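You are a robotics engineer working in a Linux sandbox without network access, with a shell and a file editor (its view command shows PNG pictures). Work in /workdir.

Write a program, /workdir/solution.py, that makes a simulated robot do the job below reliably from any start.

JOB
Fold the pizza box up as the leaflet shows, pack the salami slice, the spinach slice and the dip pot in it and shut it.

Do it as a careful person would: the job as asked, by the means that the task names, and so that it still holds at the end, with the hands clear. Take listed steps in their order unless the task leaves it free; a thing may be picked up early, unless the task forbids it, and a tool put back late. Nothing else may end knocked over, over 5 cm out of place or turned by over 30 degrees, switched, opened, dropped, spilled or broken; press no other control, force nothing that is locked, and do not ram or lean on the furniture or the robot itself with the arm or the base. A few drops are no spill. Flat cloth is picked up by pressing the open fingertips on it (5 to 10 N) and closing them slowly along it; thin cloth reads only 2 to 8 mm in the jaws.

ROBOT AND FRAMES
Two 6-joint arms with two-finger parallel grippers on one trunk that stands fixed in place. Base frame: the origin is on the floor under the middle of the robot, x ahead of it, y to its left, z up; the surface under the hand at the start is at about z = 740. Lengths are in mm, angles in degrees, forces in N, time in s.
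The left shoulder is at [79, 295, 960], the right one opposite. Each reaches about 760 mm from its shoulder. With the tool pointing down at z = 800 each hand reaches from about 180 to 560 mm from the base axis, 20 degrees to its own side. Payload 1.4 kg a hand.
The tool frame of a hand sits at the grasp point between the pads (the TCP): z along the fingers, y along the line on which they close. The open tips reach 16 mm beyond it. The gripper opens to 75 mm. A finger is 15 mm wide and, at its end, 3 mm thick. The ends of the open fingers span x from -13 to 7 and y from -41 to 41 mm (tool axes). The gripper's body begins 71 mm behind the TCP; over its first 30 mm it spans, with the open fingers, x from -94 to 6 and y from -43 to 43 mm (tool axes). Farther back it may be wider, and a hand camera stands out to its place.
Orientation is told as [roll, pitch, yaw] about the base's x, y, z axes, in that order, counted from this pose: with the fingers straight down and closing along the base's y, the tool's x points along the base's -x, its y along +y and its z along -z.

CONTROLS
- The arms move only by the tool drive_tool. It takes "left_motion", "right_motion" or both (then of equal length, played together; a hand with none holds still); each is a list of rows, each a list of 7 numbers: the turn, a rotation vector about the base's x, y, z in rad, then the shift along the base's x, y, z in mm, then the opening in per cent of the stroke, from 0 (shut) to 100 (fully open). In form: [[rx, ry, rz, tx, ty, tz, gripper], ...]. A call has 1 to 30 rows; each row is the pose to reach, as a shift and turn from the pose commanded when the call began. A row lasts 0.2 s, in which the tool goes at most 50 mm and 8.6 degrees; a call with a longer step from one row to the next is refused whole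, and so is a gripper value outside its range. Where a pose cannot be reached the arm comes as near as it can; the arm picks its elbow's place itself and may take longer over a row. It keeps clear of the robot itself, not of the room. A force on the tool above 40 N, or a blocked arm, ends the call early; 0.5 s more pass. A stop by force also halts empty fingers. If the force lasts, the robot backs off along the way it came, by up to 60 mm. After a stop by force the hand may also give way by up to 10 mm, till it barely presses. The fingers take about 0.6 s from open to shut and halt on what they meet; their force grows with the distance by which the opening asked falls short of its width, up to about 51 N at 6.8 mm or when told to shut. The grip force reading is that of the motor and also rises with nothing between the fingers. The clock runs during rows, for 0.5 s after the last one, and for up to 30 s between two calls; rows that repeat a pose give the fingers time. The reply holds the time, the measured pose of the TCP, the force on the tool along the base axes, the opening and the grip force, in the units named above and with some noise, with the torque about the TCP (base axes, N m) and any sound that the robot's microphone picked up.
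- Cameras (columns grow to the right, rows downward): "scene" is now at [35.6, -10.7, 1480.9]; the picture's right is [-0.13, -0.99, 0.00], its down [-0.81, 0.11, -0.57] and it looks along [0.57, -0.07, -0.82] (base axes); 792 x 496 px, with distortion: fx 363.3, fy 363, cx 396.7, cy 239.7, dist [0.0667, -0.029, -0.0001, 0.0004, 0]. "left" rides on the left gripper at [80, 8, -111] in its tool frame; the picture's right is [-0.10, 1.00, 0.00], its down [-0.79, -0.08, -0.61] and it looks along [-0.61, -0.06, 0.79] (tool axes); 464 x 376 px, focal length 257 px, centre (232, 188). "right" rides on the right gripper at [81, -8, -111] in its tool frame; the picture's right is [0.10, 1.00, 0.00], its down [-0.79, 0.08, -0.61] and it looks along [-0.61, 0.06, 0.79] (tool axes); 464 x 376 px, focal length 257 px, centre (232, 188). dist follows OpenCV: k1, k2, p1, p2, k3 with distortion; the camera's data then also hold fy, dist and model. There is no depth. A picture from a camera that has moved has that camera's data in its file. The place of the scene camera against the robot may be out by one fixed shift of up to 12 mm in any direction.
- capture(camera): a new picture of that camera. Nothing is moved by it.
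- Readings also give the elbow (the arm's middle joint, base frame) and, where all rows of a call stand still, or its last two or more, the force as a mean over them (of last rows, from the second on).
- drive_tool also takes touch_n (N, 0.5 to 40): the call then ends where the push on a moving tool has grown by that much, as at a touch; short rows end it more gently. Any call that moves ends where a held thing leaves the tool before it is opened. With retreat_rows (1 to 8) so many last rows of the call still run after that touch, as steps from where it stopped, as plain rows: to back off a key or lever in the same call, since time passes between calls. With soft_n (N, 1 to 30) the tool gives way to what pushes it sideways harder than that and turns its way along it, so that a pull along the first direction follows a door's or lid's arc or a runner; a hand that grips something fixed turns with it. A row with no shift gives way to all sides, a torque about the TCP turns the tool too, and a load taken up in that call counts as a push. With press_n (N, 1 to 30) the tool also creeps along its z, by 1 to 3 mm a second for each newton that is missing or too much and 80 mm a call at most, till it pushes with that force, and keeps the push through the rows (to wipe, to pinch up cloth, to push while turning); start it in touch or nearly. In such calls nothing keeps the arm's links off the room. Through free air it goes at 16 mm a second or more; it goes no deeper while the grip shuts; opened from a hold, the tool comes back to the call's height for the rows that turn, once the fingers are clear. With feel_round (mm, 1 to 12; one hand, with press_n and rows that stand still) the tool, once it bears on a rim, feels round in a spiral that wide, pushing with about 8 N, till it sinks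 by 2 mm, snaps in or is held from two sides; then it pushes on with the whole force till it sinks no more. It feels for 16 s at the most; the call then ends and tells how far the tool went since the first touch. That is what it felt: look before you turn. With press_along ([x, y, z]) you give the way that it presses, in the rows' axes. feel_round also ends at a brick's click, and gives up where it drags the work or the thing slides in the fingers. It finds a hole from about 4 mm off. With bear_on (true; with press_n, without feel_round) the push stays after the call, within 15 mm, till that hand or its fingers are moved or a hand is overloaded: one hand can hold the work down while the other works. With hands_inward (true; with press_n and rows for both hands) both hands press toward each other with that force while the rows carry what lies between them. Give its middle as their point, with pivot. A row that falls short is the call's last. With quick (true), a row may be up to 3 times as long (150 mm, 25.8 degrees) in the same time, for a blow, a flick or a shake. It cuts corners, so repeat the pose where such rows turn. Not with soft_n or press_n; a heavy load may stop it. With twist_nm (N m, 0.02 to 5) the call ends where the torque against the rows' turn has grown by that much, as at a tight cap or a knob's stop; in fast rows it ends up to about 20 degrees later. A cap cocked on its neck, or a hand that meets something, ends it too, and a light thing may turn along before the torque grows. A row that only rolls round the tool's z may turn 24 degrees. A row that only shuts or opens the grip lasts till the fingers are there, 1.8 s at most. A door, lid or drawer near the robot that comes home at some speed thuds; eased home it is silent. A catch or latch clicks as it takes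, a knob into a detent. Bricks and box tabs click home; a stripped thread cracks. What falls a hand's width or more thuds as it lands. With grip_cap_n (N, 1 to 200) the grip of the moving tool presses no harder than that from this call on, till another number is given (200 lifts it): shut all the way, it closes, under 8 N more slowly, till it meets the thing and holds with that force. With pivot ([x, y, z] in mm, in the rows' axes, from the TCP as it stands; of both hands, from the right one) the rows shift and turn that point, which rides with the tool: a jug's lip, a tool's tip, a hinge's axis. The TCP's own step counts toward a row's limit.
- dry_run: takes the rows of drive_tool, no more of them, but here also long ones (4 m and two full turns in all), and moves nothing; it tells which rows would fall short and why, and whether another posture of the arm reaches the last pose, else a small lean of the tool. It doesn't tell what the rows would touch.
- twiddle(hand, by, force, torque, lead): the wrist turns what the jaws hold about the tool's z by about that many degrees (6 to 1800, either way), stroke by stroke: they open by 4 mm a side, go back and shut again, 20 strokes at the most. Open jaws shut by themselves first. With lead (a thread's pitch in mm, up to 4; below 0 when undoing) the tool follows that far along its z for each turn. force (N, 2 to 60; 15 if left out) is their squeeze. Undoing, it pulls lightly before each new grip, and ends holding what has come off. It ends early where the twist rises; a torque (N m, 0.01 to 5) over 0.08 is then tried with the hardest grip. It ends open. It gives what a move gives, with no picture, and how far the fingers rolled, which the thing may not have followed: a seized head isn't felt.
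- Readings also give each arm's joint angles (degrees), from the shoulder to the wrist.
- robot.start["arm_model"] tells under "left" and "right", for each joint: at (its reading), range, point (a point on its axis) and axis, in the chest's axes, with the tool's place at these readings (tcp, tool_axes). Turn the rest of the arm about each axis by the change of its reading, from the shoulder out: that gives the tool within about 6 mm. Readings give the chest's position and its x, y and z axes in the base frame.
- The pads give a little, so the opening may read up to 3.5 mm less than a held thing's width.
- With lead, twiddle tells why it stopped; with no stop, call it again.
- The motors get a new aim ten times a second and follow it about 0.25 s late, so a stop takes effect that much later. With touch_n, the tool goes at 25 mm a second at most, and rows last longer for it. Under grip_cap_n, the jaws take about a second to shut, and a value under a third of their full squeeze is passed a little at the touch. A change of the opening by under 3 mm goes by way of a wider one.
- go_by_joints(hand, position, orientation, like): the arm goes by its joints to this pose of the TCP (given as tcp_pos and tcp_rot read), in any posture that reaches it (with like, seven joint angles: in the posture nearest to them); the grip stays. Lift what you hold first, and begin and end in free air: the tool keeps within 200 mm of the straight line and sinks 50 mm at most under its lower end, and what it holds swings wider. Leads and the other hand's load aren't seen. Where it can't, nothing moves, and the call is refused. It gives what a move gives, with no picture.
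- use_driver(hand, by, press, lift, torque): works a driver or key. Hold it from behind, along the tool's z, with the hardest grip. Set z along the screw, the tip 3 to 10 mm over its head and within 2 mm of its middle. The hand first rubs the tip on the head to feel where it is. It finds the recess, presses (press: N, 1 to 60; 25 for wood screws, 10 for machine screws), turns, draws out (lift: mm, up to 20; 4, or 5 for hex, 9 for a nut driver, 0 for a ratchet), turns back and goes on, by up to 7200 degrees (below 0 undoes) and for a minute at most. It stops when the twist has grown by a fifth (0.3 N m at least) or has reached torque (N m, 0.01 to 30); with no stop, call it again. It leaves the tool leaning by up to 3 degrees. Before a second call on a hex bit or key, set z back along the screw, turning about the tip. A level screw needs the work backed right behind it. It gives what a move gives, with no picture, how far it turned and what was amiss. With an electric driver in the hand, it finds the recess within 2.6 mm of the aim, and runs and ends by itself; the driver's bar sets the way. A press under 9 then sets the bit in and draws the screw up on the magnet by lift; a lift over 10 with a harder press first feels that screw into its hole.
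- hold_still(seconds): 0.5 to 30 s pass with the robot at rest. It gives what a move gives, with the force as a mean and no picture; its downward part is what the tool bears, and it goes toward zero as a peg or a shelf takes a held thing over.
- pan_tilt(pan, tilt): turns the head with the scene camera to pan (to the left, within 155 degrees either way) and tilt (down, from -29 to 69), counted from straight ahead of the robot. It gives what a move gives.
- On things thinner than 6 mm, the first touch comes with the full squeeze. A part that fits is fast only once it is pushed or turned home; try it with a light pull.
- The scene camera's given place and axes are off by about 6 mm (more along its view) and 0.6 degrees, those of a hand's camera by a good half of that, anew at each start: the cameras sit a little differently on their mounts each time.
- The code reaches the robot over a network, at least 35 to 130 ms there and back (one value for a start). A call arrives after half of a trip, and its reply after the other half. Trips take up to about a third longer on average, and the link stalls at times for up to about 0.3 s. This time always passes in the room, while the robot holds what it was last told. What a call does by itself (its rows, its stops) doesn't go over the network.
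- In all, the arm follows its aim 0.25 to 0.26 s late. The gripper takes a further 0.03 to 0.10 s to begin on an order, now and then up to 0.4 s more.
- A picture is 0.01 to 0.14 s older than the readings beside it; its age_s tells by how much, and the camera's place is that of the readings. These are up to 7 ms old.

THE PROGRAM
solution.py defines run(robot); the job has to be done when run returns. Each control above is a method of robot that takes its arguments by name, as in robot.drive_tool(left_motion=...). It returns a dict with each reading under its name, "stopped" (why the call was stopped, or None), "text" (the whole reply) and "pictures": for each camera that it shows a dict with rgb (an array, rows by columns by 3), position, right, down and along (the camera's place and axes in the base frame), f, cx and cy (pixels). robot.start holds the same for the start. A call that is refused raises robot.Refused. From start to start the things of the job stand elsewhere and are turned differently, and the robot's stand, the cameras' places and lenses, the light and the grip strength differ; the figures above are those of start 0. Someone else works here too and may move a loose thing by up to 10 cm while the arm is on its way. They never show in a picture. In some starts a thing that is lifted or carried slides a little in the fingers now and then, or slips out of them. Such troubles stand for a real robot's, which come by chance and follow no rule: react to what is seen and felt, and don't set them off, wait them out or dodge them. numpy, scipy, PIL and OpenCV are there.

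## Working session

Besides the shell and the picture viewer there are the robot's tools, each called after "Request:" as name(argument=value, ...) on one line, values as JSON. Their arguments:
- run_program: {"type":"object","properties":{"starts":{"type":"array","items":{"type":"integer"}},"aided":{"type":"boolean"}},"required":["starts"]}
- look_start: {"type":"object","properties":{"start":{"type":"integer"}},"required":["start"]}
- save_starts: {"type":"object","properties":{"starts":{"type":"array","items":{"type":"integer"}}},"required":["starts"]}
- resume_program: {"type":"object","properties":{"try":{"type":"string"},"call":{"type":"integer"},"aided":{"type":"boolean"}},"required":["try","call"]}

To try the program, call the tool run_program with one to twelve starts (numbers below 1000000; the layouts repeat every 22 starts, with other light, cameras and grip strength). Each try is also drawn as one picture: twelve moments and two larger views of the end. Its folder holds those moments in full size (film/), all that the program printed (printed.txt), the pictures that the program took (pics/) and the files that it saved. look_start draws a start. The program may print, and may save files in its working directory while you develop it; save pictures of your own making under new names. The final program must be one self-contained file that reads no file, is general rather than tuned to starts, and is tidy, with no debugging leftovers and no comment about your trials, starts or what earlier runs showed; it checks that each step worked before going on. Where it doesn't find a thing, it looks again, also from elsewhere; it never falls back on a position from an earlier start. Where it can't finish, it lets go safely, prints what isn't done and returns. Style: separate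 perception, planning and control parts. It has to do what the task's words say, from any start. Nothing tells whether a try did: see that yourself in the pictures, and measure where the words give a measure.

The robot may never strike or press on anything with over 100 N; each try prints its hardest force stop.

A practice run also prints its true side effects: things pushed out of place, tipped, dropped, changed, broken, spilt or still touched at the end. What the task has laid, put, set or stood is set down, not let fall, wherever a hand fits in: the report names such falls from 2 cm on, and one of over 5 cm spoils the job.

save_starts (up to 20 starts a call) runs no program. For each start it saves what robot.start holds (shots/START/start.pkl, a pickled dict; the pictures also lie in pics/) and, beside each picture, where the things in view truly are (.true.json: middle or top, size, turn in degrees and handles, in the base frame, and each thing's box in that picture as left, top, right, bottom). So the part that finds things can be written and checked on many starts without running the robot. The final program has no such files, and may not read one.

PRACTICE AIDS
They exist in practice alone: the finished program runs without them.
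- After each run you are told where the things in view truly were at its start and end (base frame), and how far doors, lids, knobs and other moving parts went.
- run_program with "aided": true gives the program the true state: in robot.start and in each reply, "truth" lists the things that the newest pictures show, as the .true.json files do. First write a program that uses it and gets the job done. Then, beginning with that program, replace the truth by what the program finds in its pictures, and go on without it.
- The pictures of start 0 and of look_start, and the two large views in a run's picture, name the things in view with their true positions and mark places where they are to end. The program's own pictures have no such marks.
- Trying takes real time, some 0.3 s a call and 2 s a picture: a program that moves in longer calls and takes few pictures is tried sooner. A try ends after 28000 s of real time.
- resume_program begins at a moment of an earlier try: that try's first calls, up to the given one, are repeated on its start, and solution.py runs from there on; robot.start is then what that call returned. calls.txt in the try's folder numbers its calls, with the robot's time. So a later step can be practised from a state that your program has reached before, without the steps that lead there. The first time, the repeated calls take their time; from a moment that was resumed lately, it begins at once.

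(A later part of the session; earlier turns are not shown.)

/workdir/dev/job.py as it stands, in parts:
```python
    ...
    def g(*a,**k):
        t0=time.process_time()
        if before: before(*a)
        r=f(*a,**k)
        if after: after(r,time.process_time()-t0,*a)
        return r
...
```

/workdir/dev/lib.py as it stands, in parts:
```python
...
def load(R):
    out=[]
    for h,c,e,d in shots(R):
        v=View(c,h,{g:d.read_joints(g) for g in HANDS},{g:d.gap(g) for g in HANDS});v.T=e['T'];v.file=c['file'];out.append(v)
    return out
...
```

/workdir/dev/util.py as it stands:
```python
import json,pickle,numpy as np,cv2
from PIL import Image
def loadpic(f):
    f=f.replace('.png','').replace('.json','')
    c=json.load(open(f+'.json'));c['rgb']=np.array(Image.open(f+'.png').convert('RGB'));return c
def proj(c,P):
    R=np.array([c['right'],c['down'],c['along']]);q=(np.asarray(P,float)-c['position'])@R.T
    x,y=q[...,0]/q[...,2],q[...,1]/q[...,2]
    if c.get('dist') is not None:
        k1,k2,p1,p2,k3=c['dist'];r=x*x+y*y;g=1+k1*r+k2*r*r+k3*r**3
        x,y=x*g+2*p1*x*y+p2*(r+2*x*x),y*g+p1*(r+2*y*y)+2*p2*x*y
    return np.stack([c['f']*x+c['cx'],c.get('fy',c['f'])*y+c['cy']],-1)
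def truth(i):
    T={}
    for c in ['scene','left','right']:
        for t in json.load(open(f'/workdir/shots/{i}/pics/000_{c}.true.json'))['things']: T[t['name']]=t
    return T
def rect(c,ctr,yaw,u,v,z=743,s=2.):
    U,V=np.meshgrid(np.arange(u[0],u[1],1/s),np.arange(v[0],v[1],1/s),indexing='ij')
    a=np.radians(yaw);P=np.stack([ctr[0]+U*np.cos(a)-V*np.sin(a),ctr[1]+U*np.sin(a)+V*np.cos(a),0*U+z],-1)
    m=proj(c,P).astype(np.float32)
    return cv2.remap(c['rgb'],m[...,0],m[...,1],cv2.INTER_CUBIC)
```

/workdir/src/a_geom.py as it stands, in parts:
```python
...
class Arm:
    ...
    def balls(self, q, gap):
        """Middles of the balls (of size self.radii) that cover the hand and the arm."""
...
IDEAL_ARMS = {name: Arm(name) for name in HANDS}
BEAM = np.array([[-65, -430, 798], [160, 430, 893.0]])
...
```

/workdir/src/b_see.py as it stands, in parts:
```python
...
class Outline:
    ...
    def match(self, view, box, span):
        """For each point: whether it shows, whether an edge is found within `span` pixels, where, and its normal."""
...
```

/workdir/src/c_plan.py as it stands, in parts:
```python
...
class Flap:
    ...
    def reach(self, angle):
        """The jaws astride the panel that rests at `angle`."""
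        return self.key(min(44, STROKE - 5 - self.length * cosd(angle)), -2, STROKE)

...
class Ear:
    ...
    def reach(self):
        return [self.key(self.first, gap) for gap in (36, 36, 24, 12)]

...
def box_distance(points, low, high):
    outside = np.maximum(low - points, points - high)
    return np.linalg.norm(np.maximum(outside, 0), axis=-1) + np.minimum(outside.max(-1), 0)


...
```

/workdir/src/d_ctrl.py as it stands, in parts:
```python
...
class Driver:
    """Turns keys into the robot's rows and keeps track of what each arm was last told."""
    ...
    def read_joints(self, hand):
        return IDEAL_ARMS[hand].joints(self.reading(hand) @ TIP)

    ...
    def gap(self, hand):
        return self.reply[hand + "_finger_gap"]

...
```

```bash
cd /workdir/dev; cat /tmp/m4.txt | cut -c1-900; cat lf; cat tap.py | head -60
```

```text
19 |ls: ST17[370,100,40] SLl9 l17 l15 |rs: l19 l19 |iw: r20 |lfe: r16 |rfe: l13 |fw: r14 |lbe: ST15[410,20,20] SLl9p l15 |rbe: l9 |lf: l10 l13 |llw: l9 l6 |rlw: l17 l17 |l: ST10[410,-20,10] SLl9p l6 ROUTE-4(-4,12)<genexpr>/looks |dip: r10 |spi: r8 |sal: ST16[390,120,20] SLl9p r17 |l: l9 ROUTE-8(-8,11)looks/park |l: r17 ROUTE-7(17,-7)approach/go UNREACHr-6.6hold/approach/go/travel UNREACHr-6.6attempt/shut_lid/let_go/play ROUTE-7(-3,9)<genexpr>/looks UNREACHr-2.5measure/<genexpr>/looks/travel "The box is folded, packed and shut." calls 295 rows 3574 t 85
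17 |ls: l16 l15 |rs: l6 l7 |iw: ST10[370,160,50] SLl9p l15 |lfe: r13 |rfe: l19 |fw: ST9[370,100,20] SLl9p r7 |lbe: l7 |rbe: l14 |lf: ST13[410,20,10] SLl9p l11 l13 |llw: l10 l9 |rlw: l13 l11 |l: l6 ROUTE-6(-5,11)looks/park |dip: r12 |spi: ST-4[370,140,10] NONE DRAGr22 |spi: ST7[370,140,20] SLl9p r7 |sal: ST-7[410,140,30] NONE DRAGr22 |sal: ST-7[410,140,30] NONE DRAGr22 |sal: ST-7[410,140,30] NONE DRAGr22 |sal: ST-7[410,140,30] NONE DRAGr22 |sal: ST-7[410,140,30] NONE DRAGr22 |sal: ST-7[410,140,30] NONE DRAGr22 |sal: ST-7[410,140,30] NONE DRAGr22 |sal: ST-7[410,140,30] NONE DRAGr22 |sal: ST-7[410,140,30] NONE DRAGr22 "Not done: pack the salami slice, and what comes after it (the salami slice cannot be reached)." calls 257 rows 3059 t 199
20 |ls: l19 l19 |rs: l11 l11 |iw: ST14[350,160,60] SLl9p l11 |lfe: r14 |rfe: l18 |fw: ST9[370,100,20] SLl9p ST11[390,160,30] SLl9p r10 |lbe: l9 |rbe: l9 |lf: l5 ST12[470,60,30] SLl9p l16 |llw: l10 l14 |rlw: l17 l17 |l: l7 ROUTE-7(-7,9)<genexpr>/looks |dip: r16 |spi: ST8[430,100,30] SLr9p r8 |sal: ST-inf[450,120,-20] NONE DRAGr22 |sal: ST2[430,80,10] SLl9p ST7[430,60,10] SLl9p r7 |l: l11 ROUTE-9(-9,10)<genexpr>/looks |l: l15 ROUTE-6(-6,13)<genexpr>/looks "The box is folded, packed and shut." calls 326 rows 3996 t 320
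21 |ls: ST16[370,240,60] SLl9 l16 l16 |rs: l18 l18 |iw: l15 |lfe: r10 |rfe: l10 |fw: ST13[330,220,30] SLl9p r13 |lbe: ST15[450,160,40] SLl9p l15 |rbe: l10 |lf: l7 l6 |llw: l8 l9 |rlw: l14 l15 |l: ST7[390,160,20] SLl9p l6 ROUTE-4(-4,9)<genexpr>/looks |sal: r8 |spi: r9 |dip: r10 |l: l6 ROUTE-10(-10,12)<genexpr>/looks |l: l14 ROUTE-6(-6,7)<genexpr>/looks "The box is folded, packed and shut." calls 297 rows 3725 t 83
12 |ls: l17 l17 |rs: l18 l18 |iw: l17 |lfe: r15 |rfe: l13 |fw: ST13[330,120,30] SLl9p r12 |lbe: ST8[430,40,30] SLl9p l10 |rbe: l10 |lf: l9 l9 |llw: l8 l9 |rlw: l12 l11 |l: ST6[410,140,30] SLl9p l6 ROUTE-3(-3,11)<genexpr>/looks |dip: r10 |spi: ST-4[430,180,40] NONE DRAGr22 |spi: ST-3[410,180,20] NONE DRAGr22 |spi: ST-3[410,180,20] NONE DRAGr22 |spi: ST-3[410,180,20] NONE DRAGr22 |spi: ST-3[410,180,20] NONE DRAGr22 |spi: ST-3[410,180,20] NONE DRAGr22 |spi: ST-3[410,180,20] NONE DRAGr22 |spi: ST-3[410,180,20] NONE DRAGr22 |spi: ST-3[410,180,20] NONE DRAGr22 "Not done: pack the spinach slice, and what comes after it (the spinach slice cannot be reached)." calls 244 rows 2876 t 174
14 |ls: ST17[370,180,60] SLl9 l17 l17 |rs: l19 l18 |iw: l15 |lfe: r16 |rfe: l11 |fw: ST7[390,80,30] SLl9p r7 ROUTE-3(16,-3)approach/go |lbe: l6 |rbe: l10 |lf: ST16[450,60,20] SLl9p l17 l16 |llw: l13 l10 |rlw: l14 l13 |l: l12 ROUTE-3(-3,8)<genexpr>/looks |sal: r10 |dip: l9 |spi: ST2[470,60,10] SLl9p ST8[450,180,-20] SLl9p l9 |l: ST12[450,120,20] SLl9p l12 ROUTE-10(-10,11)<genexpr>/looks |l: l11 ROUTE-9(-9,11)<genexpr>/looks "The box is folded, packed and shut." calls 318 rows 3939 t 98
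18 |ls: ST11[350,120,50] SLl9 l12 l9 |rs: l11 l11 |iw: ST15[330,120,60] SLl9p l16 |lfe: r14 |rfe: l13 |fw: ST12[310,80,30] SLl9p r11 |lbe: ST15[430,-20,30] SLl9p l15 |rbe: l8 |lf: ST8[450,-20,30] SLl9p l4 ST8[450,-20,30] SLl9p l8 |llw: l8 ST18[590,40,70] SLl9p l18 |rlw: l8 l9 |l: ST-inf[590,60,80] NONE "Not done: raise the lid, and what comes after it (there is no place for the box at which the hands can do it)." calls 243 rows 2771 t 133
#!/bin/bash
# lf RUN START [FROM [TO]] : log lines, plain moves dropped unless ALL=1
f=$(printf "/workdir/runs/%03d_start%s/log.txt" $((10#$1)) $2)
awk -v a=${3:-0} -v b=${4:-99999} '{if($1~/^[0-9]+$/)n=$1; else if($1=="==")n=$2; if(n>=a&&n<=b)print}' $f | if [ -n "$ALL" ]; then cat; else grep -v "^[0-9]*\( [lr] g[-0-9/]* F[-0-9,]* @[-0-9,]*\)*$"; fi | sed 's/(the readings are from after the stop); the commanded pose is now the measured one//' | cut -c1-${W:-170}


# ---------------- dev only ----------------
import pickle
class Tap:
    def __init__(s,r):
        s.r=r;s.start=r.start;s.Refused=r.Refused;s.n=0;s.T={};s.log=[];s.f=open('log.txt','w');s.prev={};s.o={};s.aided='truth' in r.start;s.note(r.start,'start',{})
        global TAP;TAP=s
    def say(s,*a): s.f.write(' '.join(map(str,a))+'\n');s.f.flush()
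    def box(s):
        t=s.T['pizza box'];return on_table(*t['centre'][:2],t['yaw'])
    def angle(s,n): return s.T.get(n,{'now':15})['now']
    def note(s,o,name,k):
        for t in o.get('truth') or []: s.T[t['name'].replace('pizza box ','')]=t
        if 'left_tcp_pos' in o: s.o=o
        s.log.append(dict(n=s.n,o={k:v for k,v in s.o.items() if k not in('pictures','truth')},T=dict(s.T)))
        out=[s.n]
        for h in HANDS:
            if h+'_motion' in k:
                out+=[h[0],'g%.0f/%.0f'%(o[h+'_finger_gap'],o[h+'_gripper_force'])]
                if 'pizza box' in s.T:
                    B=invert(s.box());d=Driver.__new__(Driver);d.reply=o
                    out+=['F%d,%d,%d'%tuple((B[:3,:3]@o[h+'_wrist_force']).round()),'@%d,%d,%d'%tuple((B@d.tip(h))[:3,3].round())]
        for n,t in s.T.items():
            v='%.0f'%t['now'] if 'now' in t else '%d,%d,%d'%(*t['centre'][:2],t['yaw'])+('/%d'%t['tilt'] if t.get('tilt') else '') if n=='pizza box' else None
            if v in('-0','1','-1'): v='0'
            if v and s.prev.get(n,'0')!=v: out.append(''.join(w[0] for w in n.split())+'='+v)
            s.prev[n]=v
        ex=[l for l in o.get('text','').split('\n') if l and not l.startswith(('left_','right_','clock','chest','head','left joints','right joints','stops so far'))]
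        if name in('drive_tool','hold_still'): out+=ex
        if len(out)>1: s.say(*out)
    def __getattr__(s,name):
        def call(**k):
            o=getattr(s.r,name)(**k);s.n+=1;s.note(o,name,k);return o
        return call
def run(robot):
    t=Tap(robot)
    try: main(t)
    except Trouble as e: t.say('TROUBLE',e)
    finally: pickle.dump(t.log,open('log.pkl','wb'))
```

```bash
cd /workdir/dev; W=150 ./lf 89 32 0 110 | head -70
```

```text
0 pb=363,156,55
S 18 l186/188~1 l412/421~1 l287/299~0 l38/38~0 r245/281~3 r200/233~0 r288/318~1 r225/228~1 err 1,-1,-0.6
FIX 593,-393,-46.2 443,376,-54.2 565,-89,-54.2 err 4,2,-0.2 -4,-2,-2.2
F 18 sal 8 500,-144,40.2 err 2,0,179.2
F 18 spi 8 572,-89,34.2 err 0,0,179.2
F 18 dip 8 639,-32,-54.2 err 1,2,77.8
F 20 sal 1 500,-140,40.2 err -1,-3,179.2
F 22 spi 1 573,-84,34.6 err -3,-3,179.6
F 24 dip 1 638,-30,-54.2 err -0,-0,77.8
== 24 fold the left side clock 76
A left 15.7 cost 0.0 0s
R 27 l97/97~1 err 0,-2,-0.6
32 l g54/10 F1,0,16 @-114,-1,2 pb=362,155,55
34 l g54/16 F-4,-1,17 @-111,-2,3 ls=3
35 l g53/13 F-4,3,16 @-111,-2,5 ls=8
36 l g0/43 F0,1,12 @-92,-3,3 pb=362,152,54 ls=0
37 l g75/0 F-1,-1,0 @-106,1,85 pb=362,151,54
M 42 l140/141~0 r281/285~5 err 0,1,0.0 ls 0(0)
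== 42 fold the left side clock 112
A left 15.8 cost 0.0 0s
R 45 l93/94~1 err 0,-0,-0.0
51 l g54/8 F1,1,16 @-115,-2,2 pb=361,150,54
53 l g53/16 F-4,-1,17 @-112,-2,3 ls=3
54 l g52/14 F-4,-4,15 @-112,-2,5 ls=7
55 l g0/42 F-1,1,10 @-93,-1,3 pb=361,147,54 ls=0
M 61 l142/144~0 r282/293~2 err -0,2,-0.3 ls 1(0)
== 61 fold the left side clock 149
A left 15.9 cost 0.0 0s
R 64 l94/95~1 err 0,1,-0.2
69 l g60/0 F3,0,18 @-117,2,2 pb=360,147,54
70 l g55/10 F0,-2,17 @-115,2,2 pb=360,146,54
72 l g54/16 F-2,0,17 @-112,2,4 ls=4
73 l g54/17 F-4,-3,17 @-112,1,6 ls=8
74 l g0/30 F0,2,10 @-93,-1,3 pb=360,145,53 ls=0
M 80 l146/147~0 r282/294~1 err -0,2,0.5 ls 1(0)
== 80 fold the left side clock 187
A left 16.0 cost 0.0 0s
R 83 l95/96~1 err -1,1,0.5
88 l g55/10 F0,0,17 @-115,0,2 pb=359,143,53
90 l g54/16 F-3,-1,18 @-112,-1,3 ls=2
91 l g54/17 F-4,-2,17 @-112,-1,5 ls=7
92 l g0/0 F0,-2,0 @-96,0,8 pb=359,142,53 ls=0 stopped in row 11 (left hand): the force on the tool passed its limit at 40 N 
PRINT Trying to fold the left side: a move ended early: stopped in row 11 (left hand): the force on the tool passed its limit at 40 N .
M 98 l179/181~2 l133/134~4 err -1,2,0.1 ls -0(0)
== 98 fold the left side clock 223
A left 15.7 cost 0.0 0s
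R 100 l92/93~1 err -0,0,0.1
105 l g51/10 F-1,2,16 @-116,-1,2 pb=359,141,53
107 l g51/15 F-5,-1,17 @-114,-1,3 ls=4
108 l g50/17 F-3,3,17 @-113,-1,5 ls=8
109 l g0/0 F1,2,12 @-95,-1,3 pb=359,139,53 ls=0
110 l g75/0 F0,0,-1 @-108,-3,85 pb=358,139,52
```

```bash
cd /workdir/dev; W=110 ./lf 89 32 110 400 | grep -v "^A\|^==" | awk '{printf "%s | ", $0} /^M/{print ""}' | sed 's/l[0-9]*\/[0-9]*~[0-9]*//g; s/r[0-9]*\/[0-9]*~[0-9]*//g; s/pb=[-0-9,]*//g' | cut -c1-330; for s in 44 23 46 47 27 50 29 30 31 33 57; do echo "$s: $(./lf 89 $s | grep '^==' | awk '{t=$5 $6 $7; if($3!="fold")t=$3; gsub(/clock.*/,"",t); if(t!=p){if(p)printf "%s x%d, ",p,c; c=0}; c++; p=t} END{printf "%s x%d",p,c}')"; done
```

```text
110 l g75/0 F0,0,-1 @-108,-3,85  | M 116   err -0,0,0.5 ls 1(0) | 
R 119  err -1,-0,0.5 | 123 l g54/8 F1,-1,18 @-116,-1,2  | 125 l g53/14 F-4,0,17 @-113,-2,3 ls=3 | 126 l g53/17 F-3,1,17 @-112,-2,5 ls=7 | 127 l g0/3 F1,-1,11 @-94,-1,3  ls=0 | 128 l g75/0 F0,-1,-1 @-108,2,86  | M 133   err -0,1,0.0 ls 1(0) | 
R 136  err -1,0,0.0 | 140 l g55/9 F0,0,17 @-115,2,2  | 142 l g54/16 F-3,0,16 @-112,1,3 ls=3 | 143 l g53/14 F-3,-1,15 @-112,1,5 ls=8 | 144 l g0/43 F0,1,11 @-93,0,3  ls=0 | M 150   err 0,1,0.6 ls 1(0) | 
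R 153  err -1,0,0.6 | 160 l g54/10 F1,-2,17 @-116,-2,2  | 162 l g54/16 F-3,-1,18 @-113,-2,3 ls=3 | 163 l g54/17 F-3,-2,18 @-112,-3,5 ls=7 | 164 l g0/28 F1,0,13 @-93,-1,3  ls=0 | 165 l g75/0 F0,0,0 @-113,-1,85  | M 170   err -1,2,0.4 ls 1(0) | 
R 173  err -2,1,0.3 | 176 l g61/0 F1,-1,18 @-119,0,2  | 177 l g54/7 F0,1,18 @-115,2,2  | 179 l g54/15 F-3,-2,19 @-112,1,3 ls=3 | 180 l g54/16 F-3,1,19 @-112,0,5  ls=8 | 181 l g0/27 F2,-2,11 @-94,0,3  ls=0 | 182 l g75/0 F-1,-4,-2 @-111,2,83  | M 187   err -0,2,0.0 ls 1(0) | 
R 190  err -1,1,-0.1 | 197 l g53/8 F0,0,16 @-116,1,2  | 199 l g53/14 F-5,-2,17 @-113,0,3 ls=3 | 200 l g53/17 F-4,0,16 @-112,0,5 ls=8 | 201 l g0/42 F0,1,11 @-93,-1,3  ls=0 | M 207   err -0,2,0.7 ls 1(0) | 
R 210  err -1,1,0.6 | 216 l g54/6 F-1,-1,16 @-115,-2,2  | 218 l g52/15 F-4,-3,17 @-113,-3,3 ls=4 | 219 l g52/17 F-5,1,15 @-112,-3,5 ls=8 | 220 l g0/42 F-1,2,11 @-91,-1,3  ls=0 | M 226   err -0,3,0.3 ls 1(0) | 
R 229  err -1,2,0.2 | 232 l g55/6 F0,1,18 @-116,2,2  | 234 l g55/16 F-3,1,17 @-112,2,3 ls=4 | 235 l g53/16 F-3,3,17 @-112,1,5 ls=8 | 236 l g0/32 F1,1,11 @-94,1,3  ls=0 | M 242   err -0,2,-0.0 ls 1(0) | 
R 245  err -1,1,-0.1 | 249 l g54/7 F0,0,17 @-116,1,2  | 251 l g53/16 F-4,-3,16 @-114,0,3 ls=2 | 252 l g53/17 F-4,1,18 @-113,0,5 ls=7 | 253 l g0/40 F2,3,15 @-94,-1,3  ls=0 | M 259   err -1,2,0.6 ls 1(0) | 
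R 262  err -2,1,0.6 | 266 l g52/9 F2,2,18 @-117,0,2  | 268 l g51/16 F-3,-2,18 @-113,-1,3 ls=3 | 269 l g51/17 F-4,3,18 @-113,-1,5 ls=7 | 270 l g45/20 F-3,2,18 @-109,-1,18  ls=41 | 271 l g74/0 F0,0,-1 @-114,1,84  ls=14 | M 276   err -1,2,0.7 ls 14(14) | 
R 279  err -2,1,0.6 | 283 l g49/7 F0,-1,18 @-116,0,2  ls=15 | 284 l g46/15 F-3,3,17 @-114,-1,2 ls=16 | 285 l g46/15 F-4,0,17 @-114,-1,3 ls=18 | 286 l g45/17 F-2,2,18 @-114,-2,5  ls=23 | 287 l g43/20 F-1,0,18 @-107,-2,18 ls=58 | 288 l g75/0 F0,1,-2 @-112,4,83  ls=24 | M 293   err -0,2,0.7 ls 24(24) | 
R 296  err -1,2,0.6 | 301 l g49/7 F2,1,18 @-114,0,2  | 302 l g43/10 F-5,0,18 @-113,-2,2  ls=26 | 303 l g42/14 F-3,0,18 @-113,-2,3 ls=29 | 304 l g41/17 F-3,2,18 @-112,-2,5 ls=33 | 305 l g37/18 F1,-3,17 @-106,-2,18 ls=72 | 306 l g75/0 F0,2,0 @-113,1,84  ls=34 | M 311   err -0,2,0.9 ls 34(34) | 
PRINT Not done: fold the left side, and what comes after it (it did not hold). | 
44: leftside x13, rightside x8, innerwall x2, leftfrontear x1, rightfrontear x2, roll x1, leftbackear x3, rightbackear x2, lidflap x4, leftlidwing x9, rightlidwing x5, raise x6
23: leftside x5, rightside x7, innerwall x2, leftfrontear x1, rightfrontear x2, roll x1, leftbackear x1, rightbackear x3, lidflap x4, leftlidwing x6, rightlidwing x10, raise x2, pack0 x9
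46: leftside x6, rightside x5, innerwall x2, leftfrontear x1, rightfrontear x3, roll x1, leftbackear x6
47: leftside x6, rightside x6, innerwall x2, leftfrontear x1, rightfrontear x2, roll x1, leftbackear x2, rightbackear x1, lidflap x5, leftlidwing x8, rightlidwing x6, raise x1, pack0 x1, pack1 x1, pack2 x1, pack3 x4
27: leftside x5, rightside x5, innerwall x2, leftfrontear x1, rightfrontear x2, roll x1, leftbackear x1, rightbackear x6
50: leftside x12, rightside x10, innerwall x2, leftfrontear x1, rightfrontear x2, roll x1, leftbackear x2, rightbackear x1, lidflap x4, leftlidwing x5, rightlidwing x5, raise x6, pack0 x1, pack1 x1, pack2 x1, pack3 x15
29: leftside x8, rightside x6, innerwall x3, leftfrontear x1, rightfrontear x2, roll x1, leftbackear x2, rightbackear x6
30: leftside x6, rightside x7, innerwall x2, leftfrontear x1, rightfrontear x2, roll x1, leftbackear x4, rightbackear x1, lidflap x4, leftlidwing x5, rightlidwing x7, raise x5, pack0 x1, pack1 x10
31: leftside x5, rightside x6, innerwall x3, leftfrontear x6
33: leftside x9, rightside x5, innerwall x2, leftfrontear x1, rightfrontear x2, roll x1, leftbackear x2, rightbackear x1, lidflap x4, leftlidwing x5, rightlidwing x5, raise x1, pack0 x1, pack1 x4, pack2 x1, pack3 x4
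57: leftside x6, rightside x5, innerwall x2, leftfrontear x1, rightfrontear x2, roll x1, leftbackear x2, rightbackear x1, lidflap x5, leftlidwing x6, rightlidwing x5, raise x1, pack0 x1, pack1 x1, pack2 x9
```

```bash
cd /workdir/dev; cat > sm <<'E'
#!/bin/bash
# sm RUN START PATTERN : compact view of the attempts whose title matches
W=${W:-120} ./lf $1 $2 | awk -v p="$3" '/^==/{on=($0~p); if(on)printf "\n#%s ",$2; next} on{printf "%s | ",$0}' | sed 's/ [lr][0-9]*\/[0-9]*~[0-9]*//g; s/ cost [0-9.]* [0-9]*s//g' | if [ -n "$BRIEF" ]; then sed 's/ [lr] g[-0-9/]* F[-0-9,]* @[-0-9,]*//g'; else cat; fi
echo
E
chmod +x sm; BRIEF=1 ./sm 89 31 "left front ear"; BRIEF=1 ./sm 89 46 "left back ear"
```

```text
#240 A right 8.5 | R 243 err -1,0,-0.2 | 244 pb=337,156,24 | R 246 err -1,1,-0.1 | 249 ls=84 | 250 lfe=143 | 251 ls=83 lfe=144 | 252 ls=84 lfe=85 | M 258 err -1,0,-0.3 lfe 20(85) | 
#258 A right 10.6 | R 260 err -1,1,-0.1 lfe 20(85) | R 263 err -0,1,-0.4 lfe 19(85) | PRINT Trying to fold the left front ear: the ear is not in the jaws. | M 276 err -1,-1,-0.4 lfe 10(85) | 
#276 A right 10.5 | R 278 err -1,1,-0.2 lfe 10(85) | R 281 err -0,1,-0.3 lfe 10(85) | PRINT Trying to fold the left front ear: the ear is not in the jaws. | 287 pb=336,156,24 | M 293 err -0,-0,-0.4 lfe 9(85) | 
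#293 A right 13.0 | R 295 err 1,-0,-0.2 lfe 9(85) | R 298 err 0,-1,-0.4 lfe 9(85) | PRINT Trying to fold the left front ear: the ear is not in the jaws. | M 310 err -0,-1,-0.4 lfe 10(85) | 
#310 A right 13.5 | R 312 err 1,-1,-0.3 lfe 10(85) | 313 pb=336,155,24 | R 315 err 0,0,-0.5 lfe 10(85) | PRINT Trying to fold the left front ear: the ear is not in the jaws. | M 330 err 0,-0,-0.5 lfe 9(85) | 
#330 A right 10.5 | R 332 err 0,1,-0.1 lfe 9(85) | R 335 err -0,1,-0.3 lfe 9(85) | PRINT Trying to fold the left front ear: the ear is not in the jaws. | M 346 err -0,0,-0.5 lfe 9(85) | PRINT Not done: fold the left front ear, and what comes after it (it did not hold). | 

#396 ST 9.0 430,40,30.0 | SL left [-92.02357219   0.          31.49543085] 9 430,40,30.0 | R 398 err -0,1,0.5 | 405 pb=431,41,31 | M 410 err 1,2,0.2 | A left 11.4 | R 412 err 1,3,0.1 | R 415 err -1,3,-0.1 | 419 lbe=-3 | 420 pb=428,41,32 ls=88 lbe=2 | 421 pb=422,42,35 lbe=78 | 423 lbe=45 | 425 wt=78 | M 431 err -1,2,-0.1 lbe 46(45) | 
#431 ST 11.8 470,60,40.0 | SL left [-92.17778242  40.          31.49234254] 9 470,60,40.0 | R 434 err -1,1,-0.2 | 437 ls=89 | 438 pb=468,55,40 | M 443 err 2,2,-0.0 | A right 12.2 | R 446 err 1,2,-0.3 | R 449 err 1,2,-0.1 | 456 pb=467,55,39 ls=88 lbe=46 | 457 pb=461,47,35 lbe=134 | 458 lbe=135 iw=101 | 459 pb=460,47,35 lbe=80 | M 466 err 1,2,0.7 lbe 81(80) | 
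#466 A right 11.2 | R 469 err 0,-0,0.7 | R 472 err 1,0,0.7 | 477 pb=446,21,22/2 lbe=128 | 478 pb=446,20,21/2 lbe=129 | 479 pb=446,21,22 lbe=80 bw=2 | 481 pb=445,21,22 bw=0 | M 485 err 1,2,-0.0 lbe 12(80) | 
#485 ST 13.3 410,20,30.0 | SL left [-92.27889679   0.          31.48988696] 9 410,20,30.0 | R 487 err 1,2,0.1 lbe 12(80) | 491 pb=444,21,22 | 492 pb=414,21,30 | M 497 err 2,2,0.6 lbe 12(80) | A left 12.5 | R 499 err 1,2,0.6 lbe 12(80) | R 502 err 0,3,0.2 lbe 12(80) | PRINT Trying to fold the left back ear: the ear is not in the jaws. | M 515 err 0,2,0.4 lbe 4(80) | 
#515 A left 12.8 | R 517 err 1,3,0.5 lbe 4(80) | R 520 err 0,4,0.4 lbe 0(80) | PRINT Trying to fold the left back ear: the ear is not in the jaws. | M 534 err 1,2,0.3 lbe 82(80) | 
#534 ST 11.5 470,60,40.0 | SL left [-92.30299799  40.          31.48925131] 9 470,60,40.0 | R 537 err -0,1,0.3 | 541 pb=468,54,39 | M 546 err 2,1,0.8 | A right 11.8 | R 549 err 1,2,0.7 | R 552 err 1,1,0.7 | 556 pb=467,54,39 ls=89 lbe=81 | 557 pb=454,28,27/1 ls=88 lbe=127 | 558 pb=453,27,26/1 lbe=128 wt=76 iw=103 | 559 pb=453,28,27 lbe=80 | 561 pb=453,32,27 | M 566 err 1,2,0.6 lbe 81(80) | PRINT Not done: fold the left back ear, and what comes after it (it did not hold). | 
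```

```bash
cd /workdir/dev; BRIEF=1 ./sm 89 27 "right back ear"; BRIEF=1 ./sm 89 29 "right back ear"
```

```text
#380 A left 11.7 | R 382 err -0,0,-0.3 | 383 iw=102 stopped in row 19 (right hand): the arm was blocked (hand on something outside); the | PRINT Trying to fold the right back ear: a move ended early: stopped in row 19 (right hand): the arm was blocked (hand o | 384 pb=433,177,70 | M 391 err 0,2,-0.4 rbe 0(0) | 
#391 A left 12.3 | R 394 err -0,1,-0.4 | R 397 err 1,1,-0.2 | 402 pb=433,179,69 rs=88 | 403 pb=432,185,66 rbe=113 wt=77 stopped in row 17 (right hand): the a | PRINT Trying to fold the right back ear: a move ended early: stopped in row 17 (right hand): the arm was blocked; the co | 404 pb=434,185,65 rbe=57 stopped in row 13 (right hand): the arm w | 405 pb=433,184,65 | M 412 err 1,2,0.1 rbe 58(57) | 
#412 A left 10.4 | R 415 err 1,2,-0.0 | 416 pb=434,185,65 stopped in row 17 (right hand): the arm was blocked (hand on something outs | PRINT Trying to fold the right back ear: a move ended early: stopped in row 17 (right hand): the arm was blocked (hand o | 417 pb=433,184,65 | M 424 err 1,1,-0.0 rbe 58(57) | 
#424 A left 10.4 | R 427 err 0,2,0.0 | 428 stopped in row 17 (right hand): the arm was blocked (hand on something outside); the comm | PRINT Trying to fold the right back ear: a move ended early: stopped in row 17 (right hand): the arm was blocked (hand o | 429 pb=433,183,65 | M 436 err 1,2,-0.1 rbe 58(57) | 
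#436 A left 10.5 | R 439 err 1,2,-0.2 | 440 pb=433,184,65 stopped in row 17 (right hand): the arm was blocked (hand on something outs | PRINT Trying to fold the right back ear: a move ended early: stopped in row 17 (right hand): the arm was blocked (hand o | 441 pb=432,183,65 | M 448 err 1,2,-0.2 rbe 57(57) | 
#448 A left 10.6 | R 451 err 0,1,0.0 | 452 stopped in row 17 (right hand): the arm was blocked (hand on something outside); the comman | PRINT Trying to fold the right back ear: a move ended early: stopped in row 17 (right hand): the arm was blocked (hand o | M 460 err 0,1,-0.2 rbe 57(57) | PRINT Not done: fold the right back ear, and what comes after it (it did not hold). | 

#473 A left 5.5 | R 476 err -1,0,0.2 | 478 iw=102 | R 479 err 0,1,0.3 | 483 pb=444,191,46 rs=88 | 484 pb=448,198,42 rbe=149 stopped in row 23 (right hand): the arm was  | PRINT Trying to fold the right back ear: a move ended early: stopped in row 23 (right hand): the arm was blocked; the co | 485 pb=454,202,39 rbe=77 stopped in row 13 (right hand): the arm was | 486 pb=454,201,39 wt=77 | M 493 err -0,2,-0.5 rbe 79(77) | 
#493 ST 14.5 370,120,20.0 | SL left [92.14745613 40.         31.49301253] 9 370,120,20.0 | R 495 err 0,1,-0.5 | 501 pb=454,201,38 | 502 pb=371,122,20 rs=89 | M 506 err -0,1,0.2 | A left 14.5 | R 509 err -0,1,0.3 | R 512 err -2,-0,0.2 | 519 rs=88 rbe=79 | 520 pb=380,111,29/1 rbe=129 lbe=81 | 521 pb=381,111,30/1 rbe=131 | 522 pb=384,118,25 rbe=77 | 524 pb=382,119,25 | M 529 err -1,1,-0.0 rbe 78(77) | 
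#529 A left 14.9 | R 532 err -1,0,-0.1 | R 535 err -2,-1,-0.1 | 539 rbe=78 | 540 pb=394,104,36/2 rbe=126 | 541 pb=395,105,37/3 wt=76 iw=103 rbe=128 | 542 pb=396,117,30 rbe=77 | 544 pb=394,117,30 | M 549 err -2,0,-0.2 rbe 78(77) | 
#549 A left 16.1 | R 552 err -1,1,-0.1 | R 555 err -1,-0,-0.0 | 559 rbe=78 | 560 pb=412,101,44/4 rbe=125 stopped in row 12 (right hand): the arm  | PRINT Trying to fold the right back ear: a move ended early: stopped in row 12 (right hand): the arm was blocked; the co | 561 pb=419,103,42 rbe=77 | 562 pb=417,101,41 | M 569 err 0,2,0.2 rbe 79(77) | 
#569 A left 10.7 | R 572 err 0,1,0.1 | R 575 err -1,1,0.2 | 579 pb=417,102,41 rbe=79 | 580 pb=425,97,49 rbe=132 | 581 pb=426,97,49 wt=75 iw=104 rbe=133 | 582 pb=428,103,46 rbe=77 | M 589 err -1,2,-0.4 rbe 78(77) | 
#589 A left 9.7 | R 592 err -1,1,-0.3 | R 595 err -2,1,-0.3 | 599 rbe=79 | 600 pb=439,103,53 rbe=134 | 601 pb=440,103,53 rbe=135 | 602 pb=440,105,52 rbe=77 | 604 pb=439,105,52 | M 609 err -1,1,-0.3 rbe 79(77) | PRINT Not done: fold the right back ear, and what comes after it (it did not hold). | 
```

```bash
cd /workdir/dev; ls ../runs/089_start27 | grep -v state_; sed -n 383,384p ../runs/089_start27/calls.txt | cut -c1-400; grep -h "blocked" ../runs/089_start*/log.txt | sed 's/.*stopped/stopped/' | sed 's/row [0-9]*//' | sort | uniq -c; cat lib.py
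```

```text
calls.txt
film
film.png
log.pkl
log.txt
pics
printed.txt
rec.pkl
solution.py
383 912.4 s drive_tool
384 915.0 s drive_tool
     11 stopped in  (left hand): the arm was blocked (hand on something outside); the commanded pose is now the measured one
     11 stopped in  (left hand): the arm was blocked (hand on something outside); the commanded pose is now the measured one.
      7 stopped in  (right hand): the arm was blocked (hand on something outside); the commanded pose is now the measured one
      5 stopped in  (right hand): the arm was blocked (hand on something outside); the commanded pose is now the measured one.
      3 stopped in  (right hand): the arm was blocked; the commanded pose is now the measured one
      3 stopped in  (right hand): the arm was blocked; the commanded pose is now the measured one.
import sys,glob,pickle,time;sys.path.insert(0,'/workdir/dev')
from util import loadpic,truth,Image
for f in sorted(glob.glob('/workdir/src/*.py')): exec(compile(open(f).read(),f,'exec'))
np.set_printoptions(suppress=True,linewidth=200,precision=2)
def campose(c): return pose(np.array([c['right'],c['down'],c['along']]).T,c['position'])
def rundir(n,s=None): return glob.glob(f'/workdir/runs/{n:03d}_start{"*" if s is None else s}')[0]
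def shots(R,off=0):
    """(hand, picture, log entry, driver) for each hand picture of a run"""
    L=pickle.load(open(R+'/log.pkl','rb'));out=[];k=0
    for f in sorted(glob.glob(R+'/pics/*_left.png')+glob.glob(R+'/pics/*_right.png')):
        h=f[:-4].split('_')[-1];c=loadpic(f);c['file']=f
        for j in range(k,len(L)):
            d=Driver.__new__(Driver);d.reply=L[j]['o']
            if np.linalg.norm(carry(invert(d.reading(h)),c['position'])-[80.5,8*ARMS[h].side,-111])<1.5: out.append((h,c,L[min(j+1,len(L)-1)],d));k=j;break
    return out
def overlay(view,box,span=3,zoom=1):
    im=np.clip(view.rgb*185*(.55+.45*view.free[...,None]),0,255).astype(np.uint8);im=cv2.resize(im,None,fx=zoom,fy=zoom,interpolation=cv2.INTER_CUBIC)
    o=Outline(view,box,1.6);s,f,e,n=o.match(view,box,span);p=view.project(o.points(box),box.where);good=f&(abs(((p-e)*n).sum(1))<1.6)
    for q,g in zip(p[s],good[s]): cv2.circle(im,tuple(((q+.5)*zoom*4-2).astype(int).tolist()),4,(0,200,0) if g else (255,0,0),-1,shift=2)
    return im
def sheet(ims,cols,scale=1):
    ims=[cv2.resize(i,None,fx=scale,fy=scale,interpolation=cv2.INTER_AREA) for i in ims];ims+=[ims[0]*0]*(-len(ims)%cols)
    Image.fromarray(np.vstack([np.hstack(ims[k:k+cols]) for k in range(0,len(ims),cols)])).save('/tmp/a.png')
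def truebox(T):
    b=T['pizza box'];return Box(on_table(*b['centre'][:2],b['yaw'])).folded({n:T[n]['now'] for n in PANELS if n in T})
def load(R):
    out=[]
    for h,c,e,d in shots(R):
        v=View(c,h,{g:d.read_joints(g) for g in HANDS},{g:d.gap(g) for g in HANDS});v.T=e['T'];v.file=c['file'];out.append(v)
    return out
def xyw(W): return np.r_[W[:2,3],yaw_of(W)].round(1) if W is not None else None
def surveyed(i):
    V=load(rundir(50,i));t=Tracker()
    for h in HANDS: t.find_mount([v for v in V if v.hand==h])
    ok=t.find(V);return t,V,ok
def restore(R,n):
    S=pickle.load(open(f'{R}/state_{n}.pkl','rb'));t=Tracker();t.__dict__.update(S['tracker']);t.calibrate_arms();room=Room();room.__dict__.update(S['room']);return t,room,S
def records(R,kind):
    C=pickle.load(open(R+'/rec.pkl','rb'));F=sorted(glob.glob(R+'/pics/*_left.png')+glob.glob(R+'/pics/*_right.png'),key=lambda f:int(f.split('/')[-1].split('_')[0]));F=F[len(F)-len(C['views']):]
    for k,n,d,idx,a in C['calls']:
        if k==kind:
            t=Tracker();t.__dict__.update(d);t.calibrate_arms()
            def views(idx=idx):
                V=[]
                for i in idx:
                    p,h,m,g,T=C['views'][i];v=View(dict(p,rgb=np.array(Image.open(F[i]).convert('RGB'))),h,m,g);v.T=T;V.append(t.prepare(v))
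                return V
            yield n,t,views,a
def allviews(R,n=999):
    C=pickle.load(open(R+'/rec.pkl','rb'));F=sorted(glob.glob(R+'/pics/*_left.png')+glob.glob(R+'/pics/*_right.png'),key=lambda f:int(f.split('/')[-1].split('_')[0]));F=F[len(F)-len(C['views']):];V=[]
    for f,(p,h,m,g,T) in list(zip(F,C['views']))[:n]:
        v=View(dict(p,rgb=np.array(Image.open(f).convert('RGB'))),h,m,g);v.T=T;V.append(v)
    return V
```

```bash
cd /workdir/dev; W=160 ./sm 89 44 "raise" | cut -c1-900; W=160 ./sm 89 50 "raise" | cut -c1-800
```

```text
#939 A left 4.1 | R 943 err -0,1,0.0 | R 946 err -0,1,0.1 | 947 l g0/39 F0,0,2 @45,369,8 r g0/39 F0,0,16 @-1,0,4 wt=77 | 950 l g0/39 F-1,5,5 @31,205,94 r g0/40 F2,-2,18 @-1,2,4 pb=385,-32,12 l=59 | 951 l g0/40 F1,0,4 @-11,160,12 r g0/40 F0,-2,18 @-1,2,4 bw=8 l=54 | 952 l g0/39 F0,3,0 @-10,96,64 r g0/39 F0,-6,18 @-1,4,5 bw=88 rbe=90 l=35 lbe=90 | 953 l g0/40 F1,-1,-1 @-17,227,31 r g0/40 F0,-2,19 @-1,2,4 rbe=85 l=26 lbe=88 left hand out of reach, approached as far as the arm can: row 15 (row 15: the arm w | PRINT Trying to raise the lid: a move ended early: out of reach. | 954 l g0/39 F-1,-1,-2 @-17,227,31 r g0/39 F-1,-2,19 @-1,2,4 left hand out of reach, approached as far as the arm can: row 2 (row 2: the arm would meet the robot | 955 l g0/39 F0,-1,-1 @-17,227,31 r g0/39 F1,-3,20 @-1,2,4 left hand out of reach, approached as far as the arm can: row 2 (row 2: the arm would meet the robot'
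#975 ST 5.7 370,80,20.0 | SL right [-92.25866059 -40.          31.4904057 ] 9 370,80,20.0 | R 978 err -0,2,-0.5 l 63(23) | 984 r g24/0 F-1,-1,0 @-92,-37,99 pb=371,76,20 | M 988 err -1,1,-0.1 l 62(23) llw 107(98) | A left 4.3 | R 990 err -0,1,-0.3 l 62(23) llw 107(98) | R 993 err -0,1,-0.3 l 62(23) llw 107(98) | PRINT Trying to raise the lid: the box is not where it was. | 998 lbe=87 | M 1001 err -1,1,-0.2 bw 25(26) l 25(23) | 
#1001 A left 4.5 | R 1004 err -1,2,-0.1 | R 1007 err -1,2,-0.1 | 1011 l g0/39 F0,1,0 @-2,357,4 r g0/36 F0,0,16 @48,-39,1 left hand out of reach, approached as far as the arm can: row 2 (row 2: the arm would meet the robot's b | PRINT Trying to raise the lid: a move ended early: out of reach. | M 1020 err -1,1,-0.2 bw 26(26) l 24(23) | 
#1020 A left 4.6 | R 1023 err -1,1,-0.2 | 1025 l g0/36 F1,0,0 @1,369,71 pb=370,76,20 | R 1026 err -0,1,-0.2 | 1029 l g0/36 F0,1,0 @-1,356,4 r g0/39 F-1,0,16 @48,-38,1 left hand out of reach, approached as far as the arm can: row 2 (row 2: the arm would meet the robot's  | PRINT Trying to raise the lid: a move ended early: out of reach. | M 1038 err -1,1,-0.2 bw 26(26) l 24(23) | 
#1038 A left 4.6 | R 1041 err -1,2,-0.1 | R 1044 err -1,2,-0.1 | 1050 l g0/37 F-1,0,0 @-3,357,5 r g0/40 F0,-2,16 @48,-35,1 left hand out of reach, approached as far as the arm can: row 3 (row 3: the arm would meet the robot's | PRINT Trying to raise the lid: a move ended early: out of reach. | 1051 l g0/37 F0,-2,0 @-5,416,69 r g0/39 F0,-1,16 @48,-35,1 lf=59 | M 1059 err -1,1,-0.2 bw 26(26) l 24(23) | 
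#1059 A left 4.7 | R 1062 err -0,2,-0.1 | R 1065 err -0,2,-0.1 | 1068 l g0/39 F1,4,-3 @0,357,3 r g0/39 F1,1,16 @49,-31,1 left hand out of reach, approached as far as the arm can: row 2 (row 2: the arm would meet the robot's b | PRINT Trying to raise the lid: a move ended early: out of reach. | M 1077 err -1,1,-0.2 bw 26(26) l 24(23) | PRINT Not done: raise the lid, and what comes after it (it did not hold). | 

#840 ST 6.4 410,140,30.0 | SL left [-92.18069759 -40.          31.49227652] 9 410,140,30.0 | R 842 err 1,2,0.3 lbe 110(77) | 846 l g24/0 F0,1,-1 @-90,-35,96 pb=409,135,29 | M 851 err 1,3,0.6 lbe 110(77) | A left 6.4 | R 853 err 1,3,0.4 lbe 109(77) | 854 r g0/44 F2,0,18 @-1,4,3 pb=410,135,29 | R 857 err 0,2,0.3 lbe 109(77) | 863 l g0/46 F0,2,2 @-5,204,87 r g0/45 F-1,0,17 @-2,7,3 pb=413,130,28 l=53 | 864 l g0/46 F0,3,3 @-2,159,12 r g0/45 F0,0,18 @-2,8,3 bw=6 l=50 | 865 l g0/46 F-1,15,1 @-5,141,34 r g0/44 F-1,-6,18 @-1,11,4 pb=414,128,28 bw=23 ls=88 lbe=79 l=85 | 866 l g0/46 F1,1,-3 @-5,219,28 r g0/45 F-1,-2,17 @-2,8,2 bw=6 l=36 left hand out of reach, approached as far as the arm can: row 12 (row 12: the arm would meet  | PRINT Trying to raise the lid: a move ended early: out of reach. | 867
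#886 ST 6.4 410,140,30.0 | SL left [-92.18550306   0.          31.49216707] 9 410,140,30.0 | R 889 err -0,-4,0.5 lbe 109(77) | 892 l g2/60 F1,0,1 @-92,-3,28 pb=470,50,27/3 | 893 l g24/0 F0,-1,-1 @-92,-2,96 pb=407,134,29 ls=89 | M 897 err -1,2,0.1 lbe 110(77) | A left 5.9 | 898 l g75/0 F1,-1,1 @-11,189,330 l=23 | R 900 err -1,2,0.3 lbe 110(77) | R 904 err -1,2,0.3 lbe 110(77) | 907 l g0/37 F0,2,-2 @-6,332,4 r g0/46 F0,-1,17 @-2,3,3 left hand out of reach, approached as far as the arm can: row 5 (row 5: the arm would meet the robot's bo | PRINT Trying to raise the lid: a move ended early: out of reach. | M 916 err -1,1,-0.1 bw 5(3) l 22(23) lbe 110(77) | 
#916 A left 6.1 | R 918 err 0,2,-0.2 lbe 110(77) | R 922 err -1,1,-0.2 lbe 110(77) | 925 l g0/0 F-1,1,0 @1,341,8 r g0/41 F-1,0,0 @1,17,11 stopped in row 5 (left hand): the force on the tool passed its limit at 40 N  | PRINT Trying to raise the lid: a move ended early: stopped in row 5 (left hand): the force on the tool passed its limit at 40 N . | 927 r g0/41 F-2,1,-1 @-8,-55,54 pb=407,133,29 l=24 | M 935 err -1,2,-0.0 bw 5(3) l 22(24) lbe 110(77) | 
#935 A left 6.2 | R 937 err 0,2,-0.1 lbe 110(77) | R 941 err 0,2,-0.1 lbe 110(77) | 944 l g0/41 F0,1,2 @2,197,86 r g0/37 F1,0,18 @-2,2,2 l=51 | 945 l g0/41 F-3,0,3 @1,152,10 r g0/37 F-2,-1,15 @-3,4,3 bw=8 l=50 | 946 l g0/41 F-1,14,2 @-2,141,31 r g0/37 F0,-5,18 @-1,10,4 pb=411,126,29 bw=25 rbe=84 ls=88 lbe=80 l=84 | 947 l g0/41 F1,-1,1 @0,215,25 r g0/37 F-2,-1,17 @-2,6,2 bw=7 l=36 left hand out of reach, approached as far as the arm can: row 12 (row 12: the arm would meet t | PRINT Trying to raise the lid: a move ended early: out of reach. | 948 l g0/41 F-1,0,0 @0,215,25 r g0/37 F-1,0,17 @-2,6,2 left hand out of reach, approached as far as the arm can: row 2 (row 2: the arm would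 meet the robot's bo | 949 l g0/41 F-1,-1,0 @0,215,25 r g0/37 F-1,-1,17 @-2,6,2 left hand out of reach, approache
#962 ST 6.4 410,140,30.0 | SL left [-92.21566067 -40.          31.49146262] 9 410,140,30.0 | R 964 err -3,21,-2.6 lf 48(55) lbe 110(78) | TROUBLE the box is not where it was | 
#965 M 970 err 2,0,0.8 lf 48(55) lbe 110(78) | ST 6.4 410,140,30.0 | SL left [-92.21600287 -40.          31.49145445] 9 410,140,30.0 | R 973 err 1,-1,-0.1 lf 48(55) lbe 110(78) | 975 l g2/60 F0,2,1 @-92,-40,32 pb=458,58,24/1 ls=89 | 976 l g24/0 F-1,1,-1 @-91,-39,98 pb=409,138,29 | M 981 err 1,2,0.0 lf 48(55) lbe 110(78) | A left 6.6 | R 983 err 1,2,0.0 lf 48(55) lbe 109(78) | R 987 err 1,2,0.0 lf 48(55) lbe 109(78) | 988 l g0/43 F0,0,1 @1,370,10 r g0/40 F-2,-1,16 @-2,3,2 lbe=77 | 990 l g0/43 F-1,3,3 @2,198,87 r g0/41 F1,1,17 @-2,3,2 l=54 | 991 l g0/43 F0,1,3 @1,153,12 r g0/41 F1,0,17 @-2,5,3 bw=10 l=49 | 992 l g0/43 F-1,15,5 @-1,139,35 r g0/40 F2,-6,16 @-1,10,3 pb=413,131,29 bw=28 rbe=86 ls=88 lbe=86 l=83 wt=76 iw=103 | 993 l g0/43 F-2,0,1 @0,217,27 r g0/40 F0,0,18 @-1,7,2 bw=11 l=38 left 
```

```bash
cd /workdir/dev; grep -h "out of reach," ../runs/08[89]_start*/log.txt | sed 's/.*hand out of reach//; s/row [0-9]*//g; s/[-0-9.]\+/N/g' | sort | uniq -c | sort -rn | head -5 | cut -c1-400
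cat > body.py <<'E'
from lib import *
import re
for R in sorted(glob.glob('/workdir/runs/08[89]_start*')+glob.glob('/workdir/runs/09*_start*')):
    L=pickle.load(open(R+'/log.pkl','rb'));last=None
    for line in open(R+'/log.txt'):
        m=re.match(r'(\d+) .*?(left|right) hand out of reach.*?\((.*)',line)
        if m:
            n,h=int(m[1]),m[2];e=[x for x in L if x['n']==n][0];d=Driver.__new__(Driver);d.reply=e['o']
            A=IDEAL_ARMS[h];q=d.read_joints(h);B=A.balls(q,d.gap(h))
            if last is not None and np.abs(q-last).max()<2: continue
            last=q
            d1=box_distance(B,*BEAM)-A.radii;d2=box_distance(B,A.base-[10,10,70],A.base+10)-45-A.radii
            i,j=d1.argmin(),d2[:-4].argmin()
            print(R[-11:],n,h,q.round(),'beam',i,d1[i].round(1),B[i].round(),'base',j,d2[j].round(1),m[3][8:70])
E
./py body.py
```

```text
     41 , approached as far as the arm can:  (: the arm would meet the robot's body; short by N mm and N degrees)
      6 , approached as far as the arm can:  (: joint N at its end (N is at the shoulder); short by N mm and N degrees)
      3 , approached as far as the arm can:  (: the arm would meet the robot's body; short by N mm and N degrees) stopped in  (right hand): the arm was blocked (arm near the robot's body); the commanded pose is now the measured one
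      1 , approached as far as the arm can:  (: the arm would meet the other arm; short by N mm and N degrees)
088_start22 658 left [-50.  37. 125.  47.  59. -30.] beam 26 -17.4 [124. 433. 874.] base 26 70.1 he arm would meet the robot's body; short by 15.0 mm and 0.0 d
088_start25 735 left [-52.  42. 121.  44.  57. -35.] beam 26 -1.1 [123. 449. 844.] base 26 90.8 he arm would meet the robot's body; short by 6.0 mm and 0.0 de
088_start28 862 left [-52.  44. 118.  49.  55. -32.] beam 26 -1.6 [134. 448. 855.] base 26 91.5 he arm would meet the robot's body; short by 5.0 mm and 0.0 de
088_start35 851 left [-52.  42. 121.  45.  58. -34.] beam 26 -0.9 [125. 449. 847.] base 26 90.5 he arm would meet the robot's body; short by 3.0 mm and 0.0 de
088_start35 887 right [ 72.  47.  83.  39. 108. -95.] beam 16 15.2 [189. 118. 855.] base 41 168.0 the arm would meet the robot's body; short by 19.0 mm and 4.0 
088_start35 921 left [-53.  42. 123.  44.  59. -34.] beam 26 -2.1 [117. 448. 848.] base 26 86.7 he arm would meet the robot's body; short by 6.0 mm and 0.0 de
088_start35 926 right [ 73.  48.  82.  40. 110. -95.] beam 16 8.9 [183. 125. 857.] base 41 168.2 the arm would meet the robot's body; short by 20.0 mm and 4.0 
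088_start35 961 left [-52.  42. 122.  45.  59. -34.] beam 26 -1.5 [119. 448. 850.] base 26 87.3 he arm would meet the robot's body; short by 6.0 mm and 0.0 de
088_start35 966 right [ 73.  47.  82.  39. 110. -95.] beam 16 10.0 [184. 123. 857.] base 41 168.1 the arm would meet the robot's body; short by 16.0 mm and 3.0 
089_start30 806 left [-60.  44. 118.  45.  52. -19.] beam 26 -3.7 [134. 446. 861.] base 26 88.6 he arm would meet the robot's body; short by 9.0 mm and 0.0 de
089_start30 966 right [  46.   65.   19.   88.  118. -108.] beam 45 82.4 [ 152. -205. 1013.] base 41 170.2 oint 4 at its end (1 is at the shoulder); short by 6.0 mm and 
089_start44 953 left [ -3.  30. 167. -60.  57.  53.] beam 26 0.8 [181. 196. 836.] base 33 43.6 the arm would meet the robot's body; short by 12.0 mm and 0.0 
089_start44 1011 left [-55.  43. 119.  44.  56. -24.] beam 26 -2.6 [133. 447. 853.] base 26 90.6 he arm would meet the robot's body; short by 3.0 mm and 0.0 de
089_start50 866 left [-41.  34. 136.  16.  36.   4.] beam 26 2.0 [182. 352. 860.] base 26 58.4 the arm would meet the robot's body; short by 9.0 mm and 0.0 d
089_start50 907 left [-61.  44. 119.  43.  50. -21.] beam 26 -4.0 [129. 446. 854.] base 26 87.6 he arm would meet the robot's body; short by 4.0 mm and 0.0 de
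089_start50 947 left [-40.  35. 136.  16.  35.   4.] beam 26 1.3 [181. 349. 857.] base 26 57.5 the arm would meet the robot's body; short by 14.0 mm and 0.0 
089_start50 994 left [-41.  35. 135.  18.  36.   2.] beam 26 1.4 [181. 356. 859.] base 26 59.4 he arm would meet the robot's body; short by 5.0 mm and 0.0 de
089_start50 1115 right [ 46.  37.  34.  85.  76. -29.] beam 45 128.2 [ 126. -232. 1059.] base 41 164.7 joint 4 at its end (1 is at the shoulder); short by 8.0 mm and
089_start50 1155 right [ 40.  36.  41.  86.  78. -64.] beam 45 129.9 [ 130. -240. 1061.] base 41 164.5 oint 4 at its end (1 is at the shoulder); short by 9.0 mm and 
089_start50 1179 right [ 41.  41.  33.  85.  78. -17.] beam 45 122.9 [ 136. -234. 1054.] base 41 165.5 joint 4 at its end (1 is at the shoulder); short by 10.0 mm an
089_start50 1206 right [ 43.  37.  38.  86.  78. -70.] beam 45 128.3 [ 129. -236. 1059.] base 41 164.7 oint 4 at its end (1 is at the shoulder); short by 9.0 mm and 
089_start50 1231 right [ 46.  37.  33.  85.  75. -37.] beam 45 128.5 [ 125. -232. 1060.] base 41 164.7 joint 4 at its end (1 is at the shoulder); short by 15.0 mm an
089_start50 1365 right [49. 15. 80. 51. 99. 45.] beam 45 148.6 [  95. -260. 1080.] base 41 161.1 he arm would meet the other arm; short by 12.0 mm and 5.0 degr
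```

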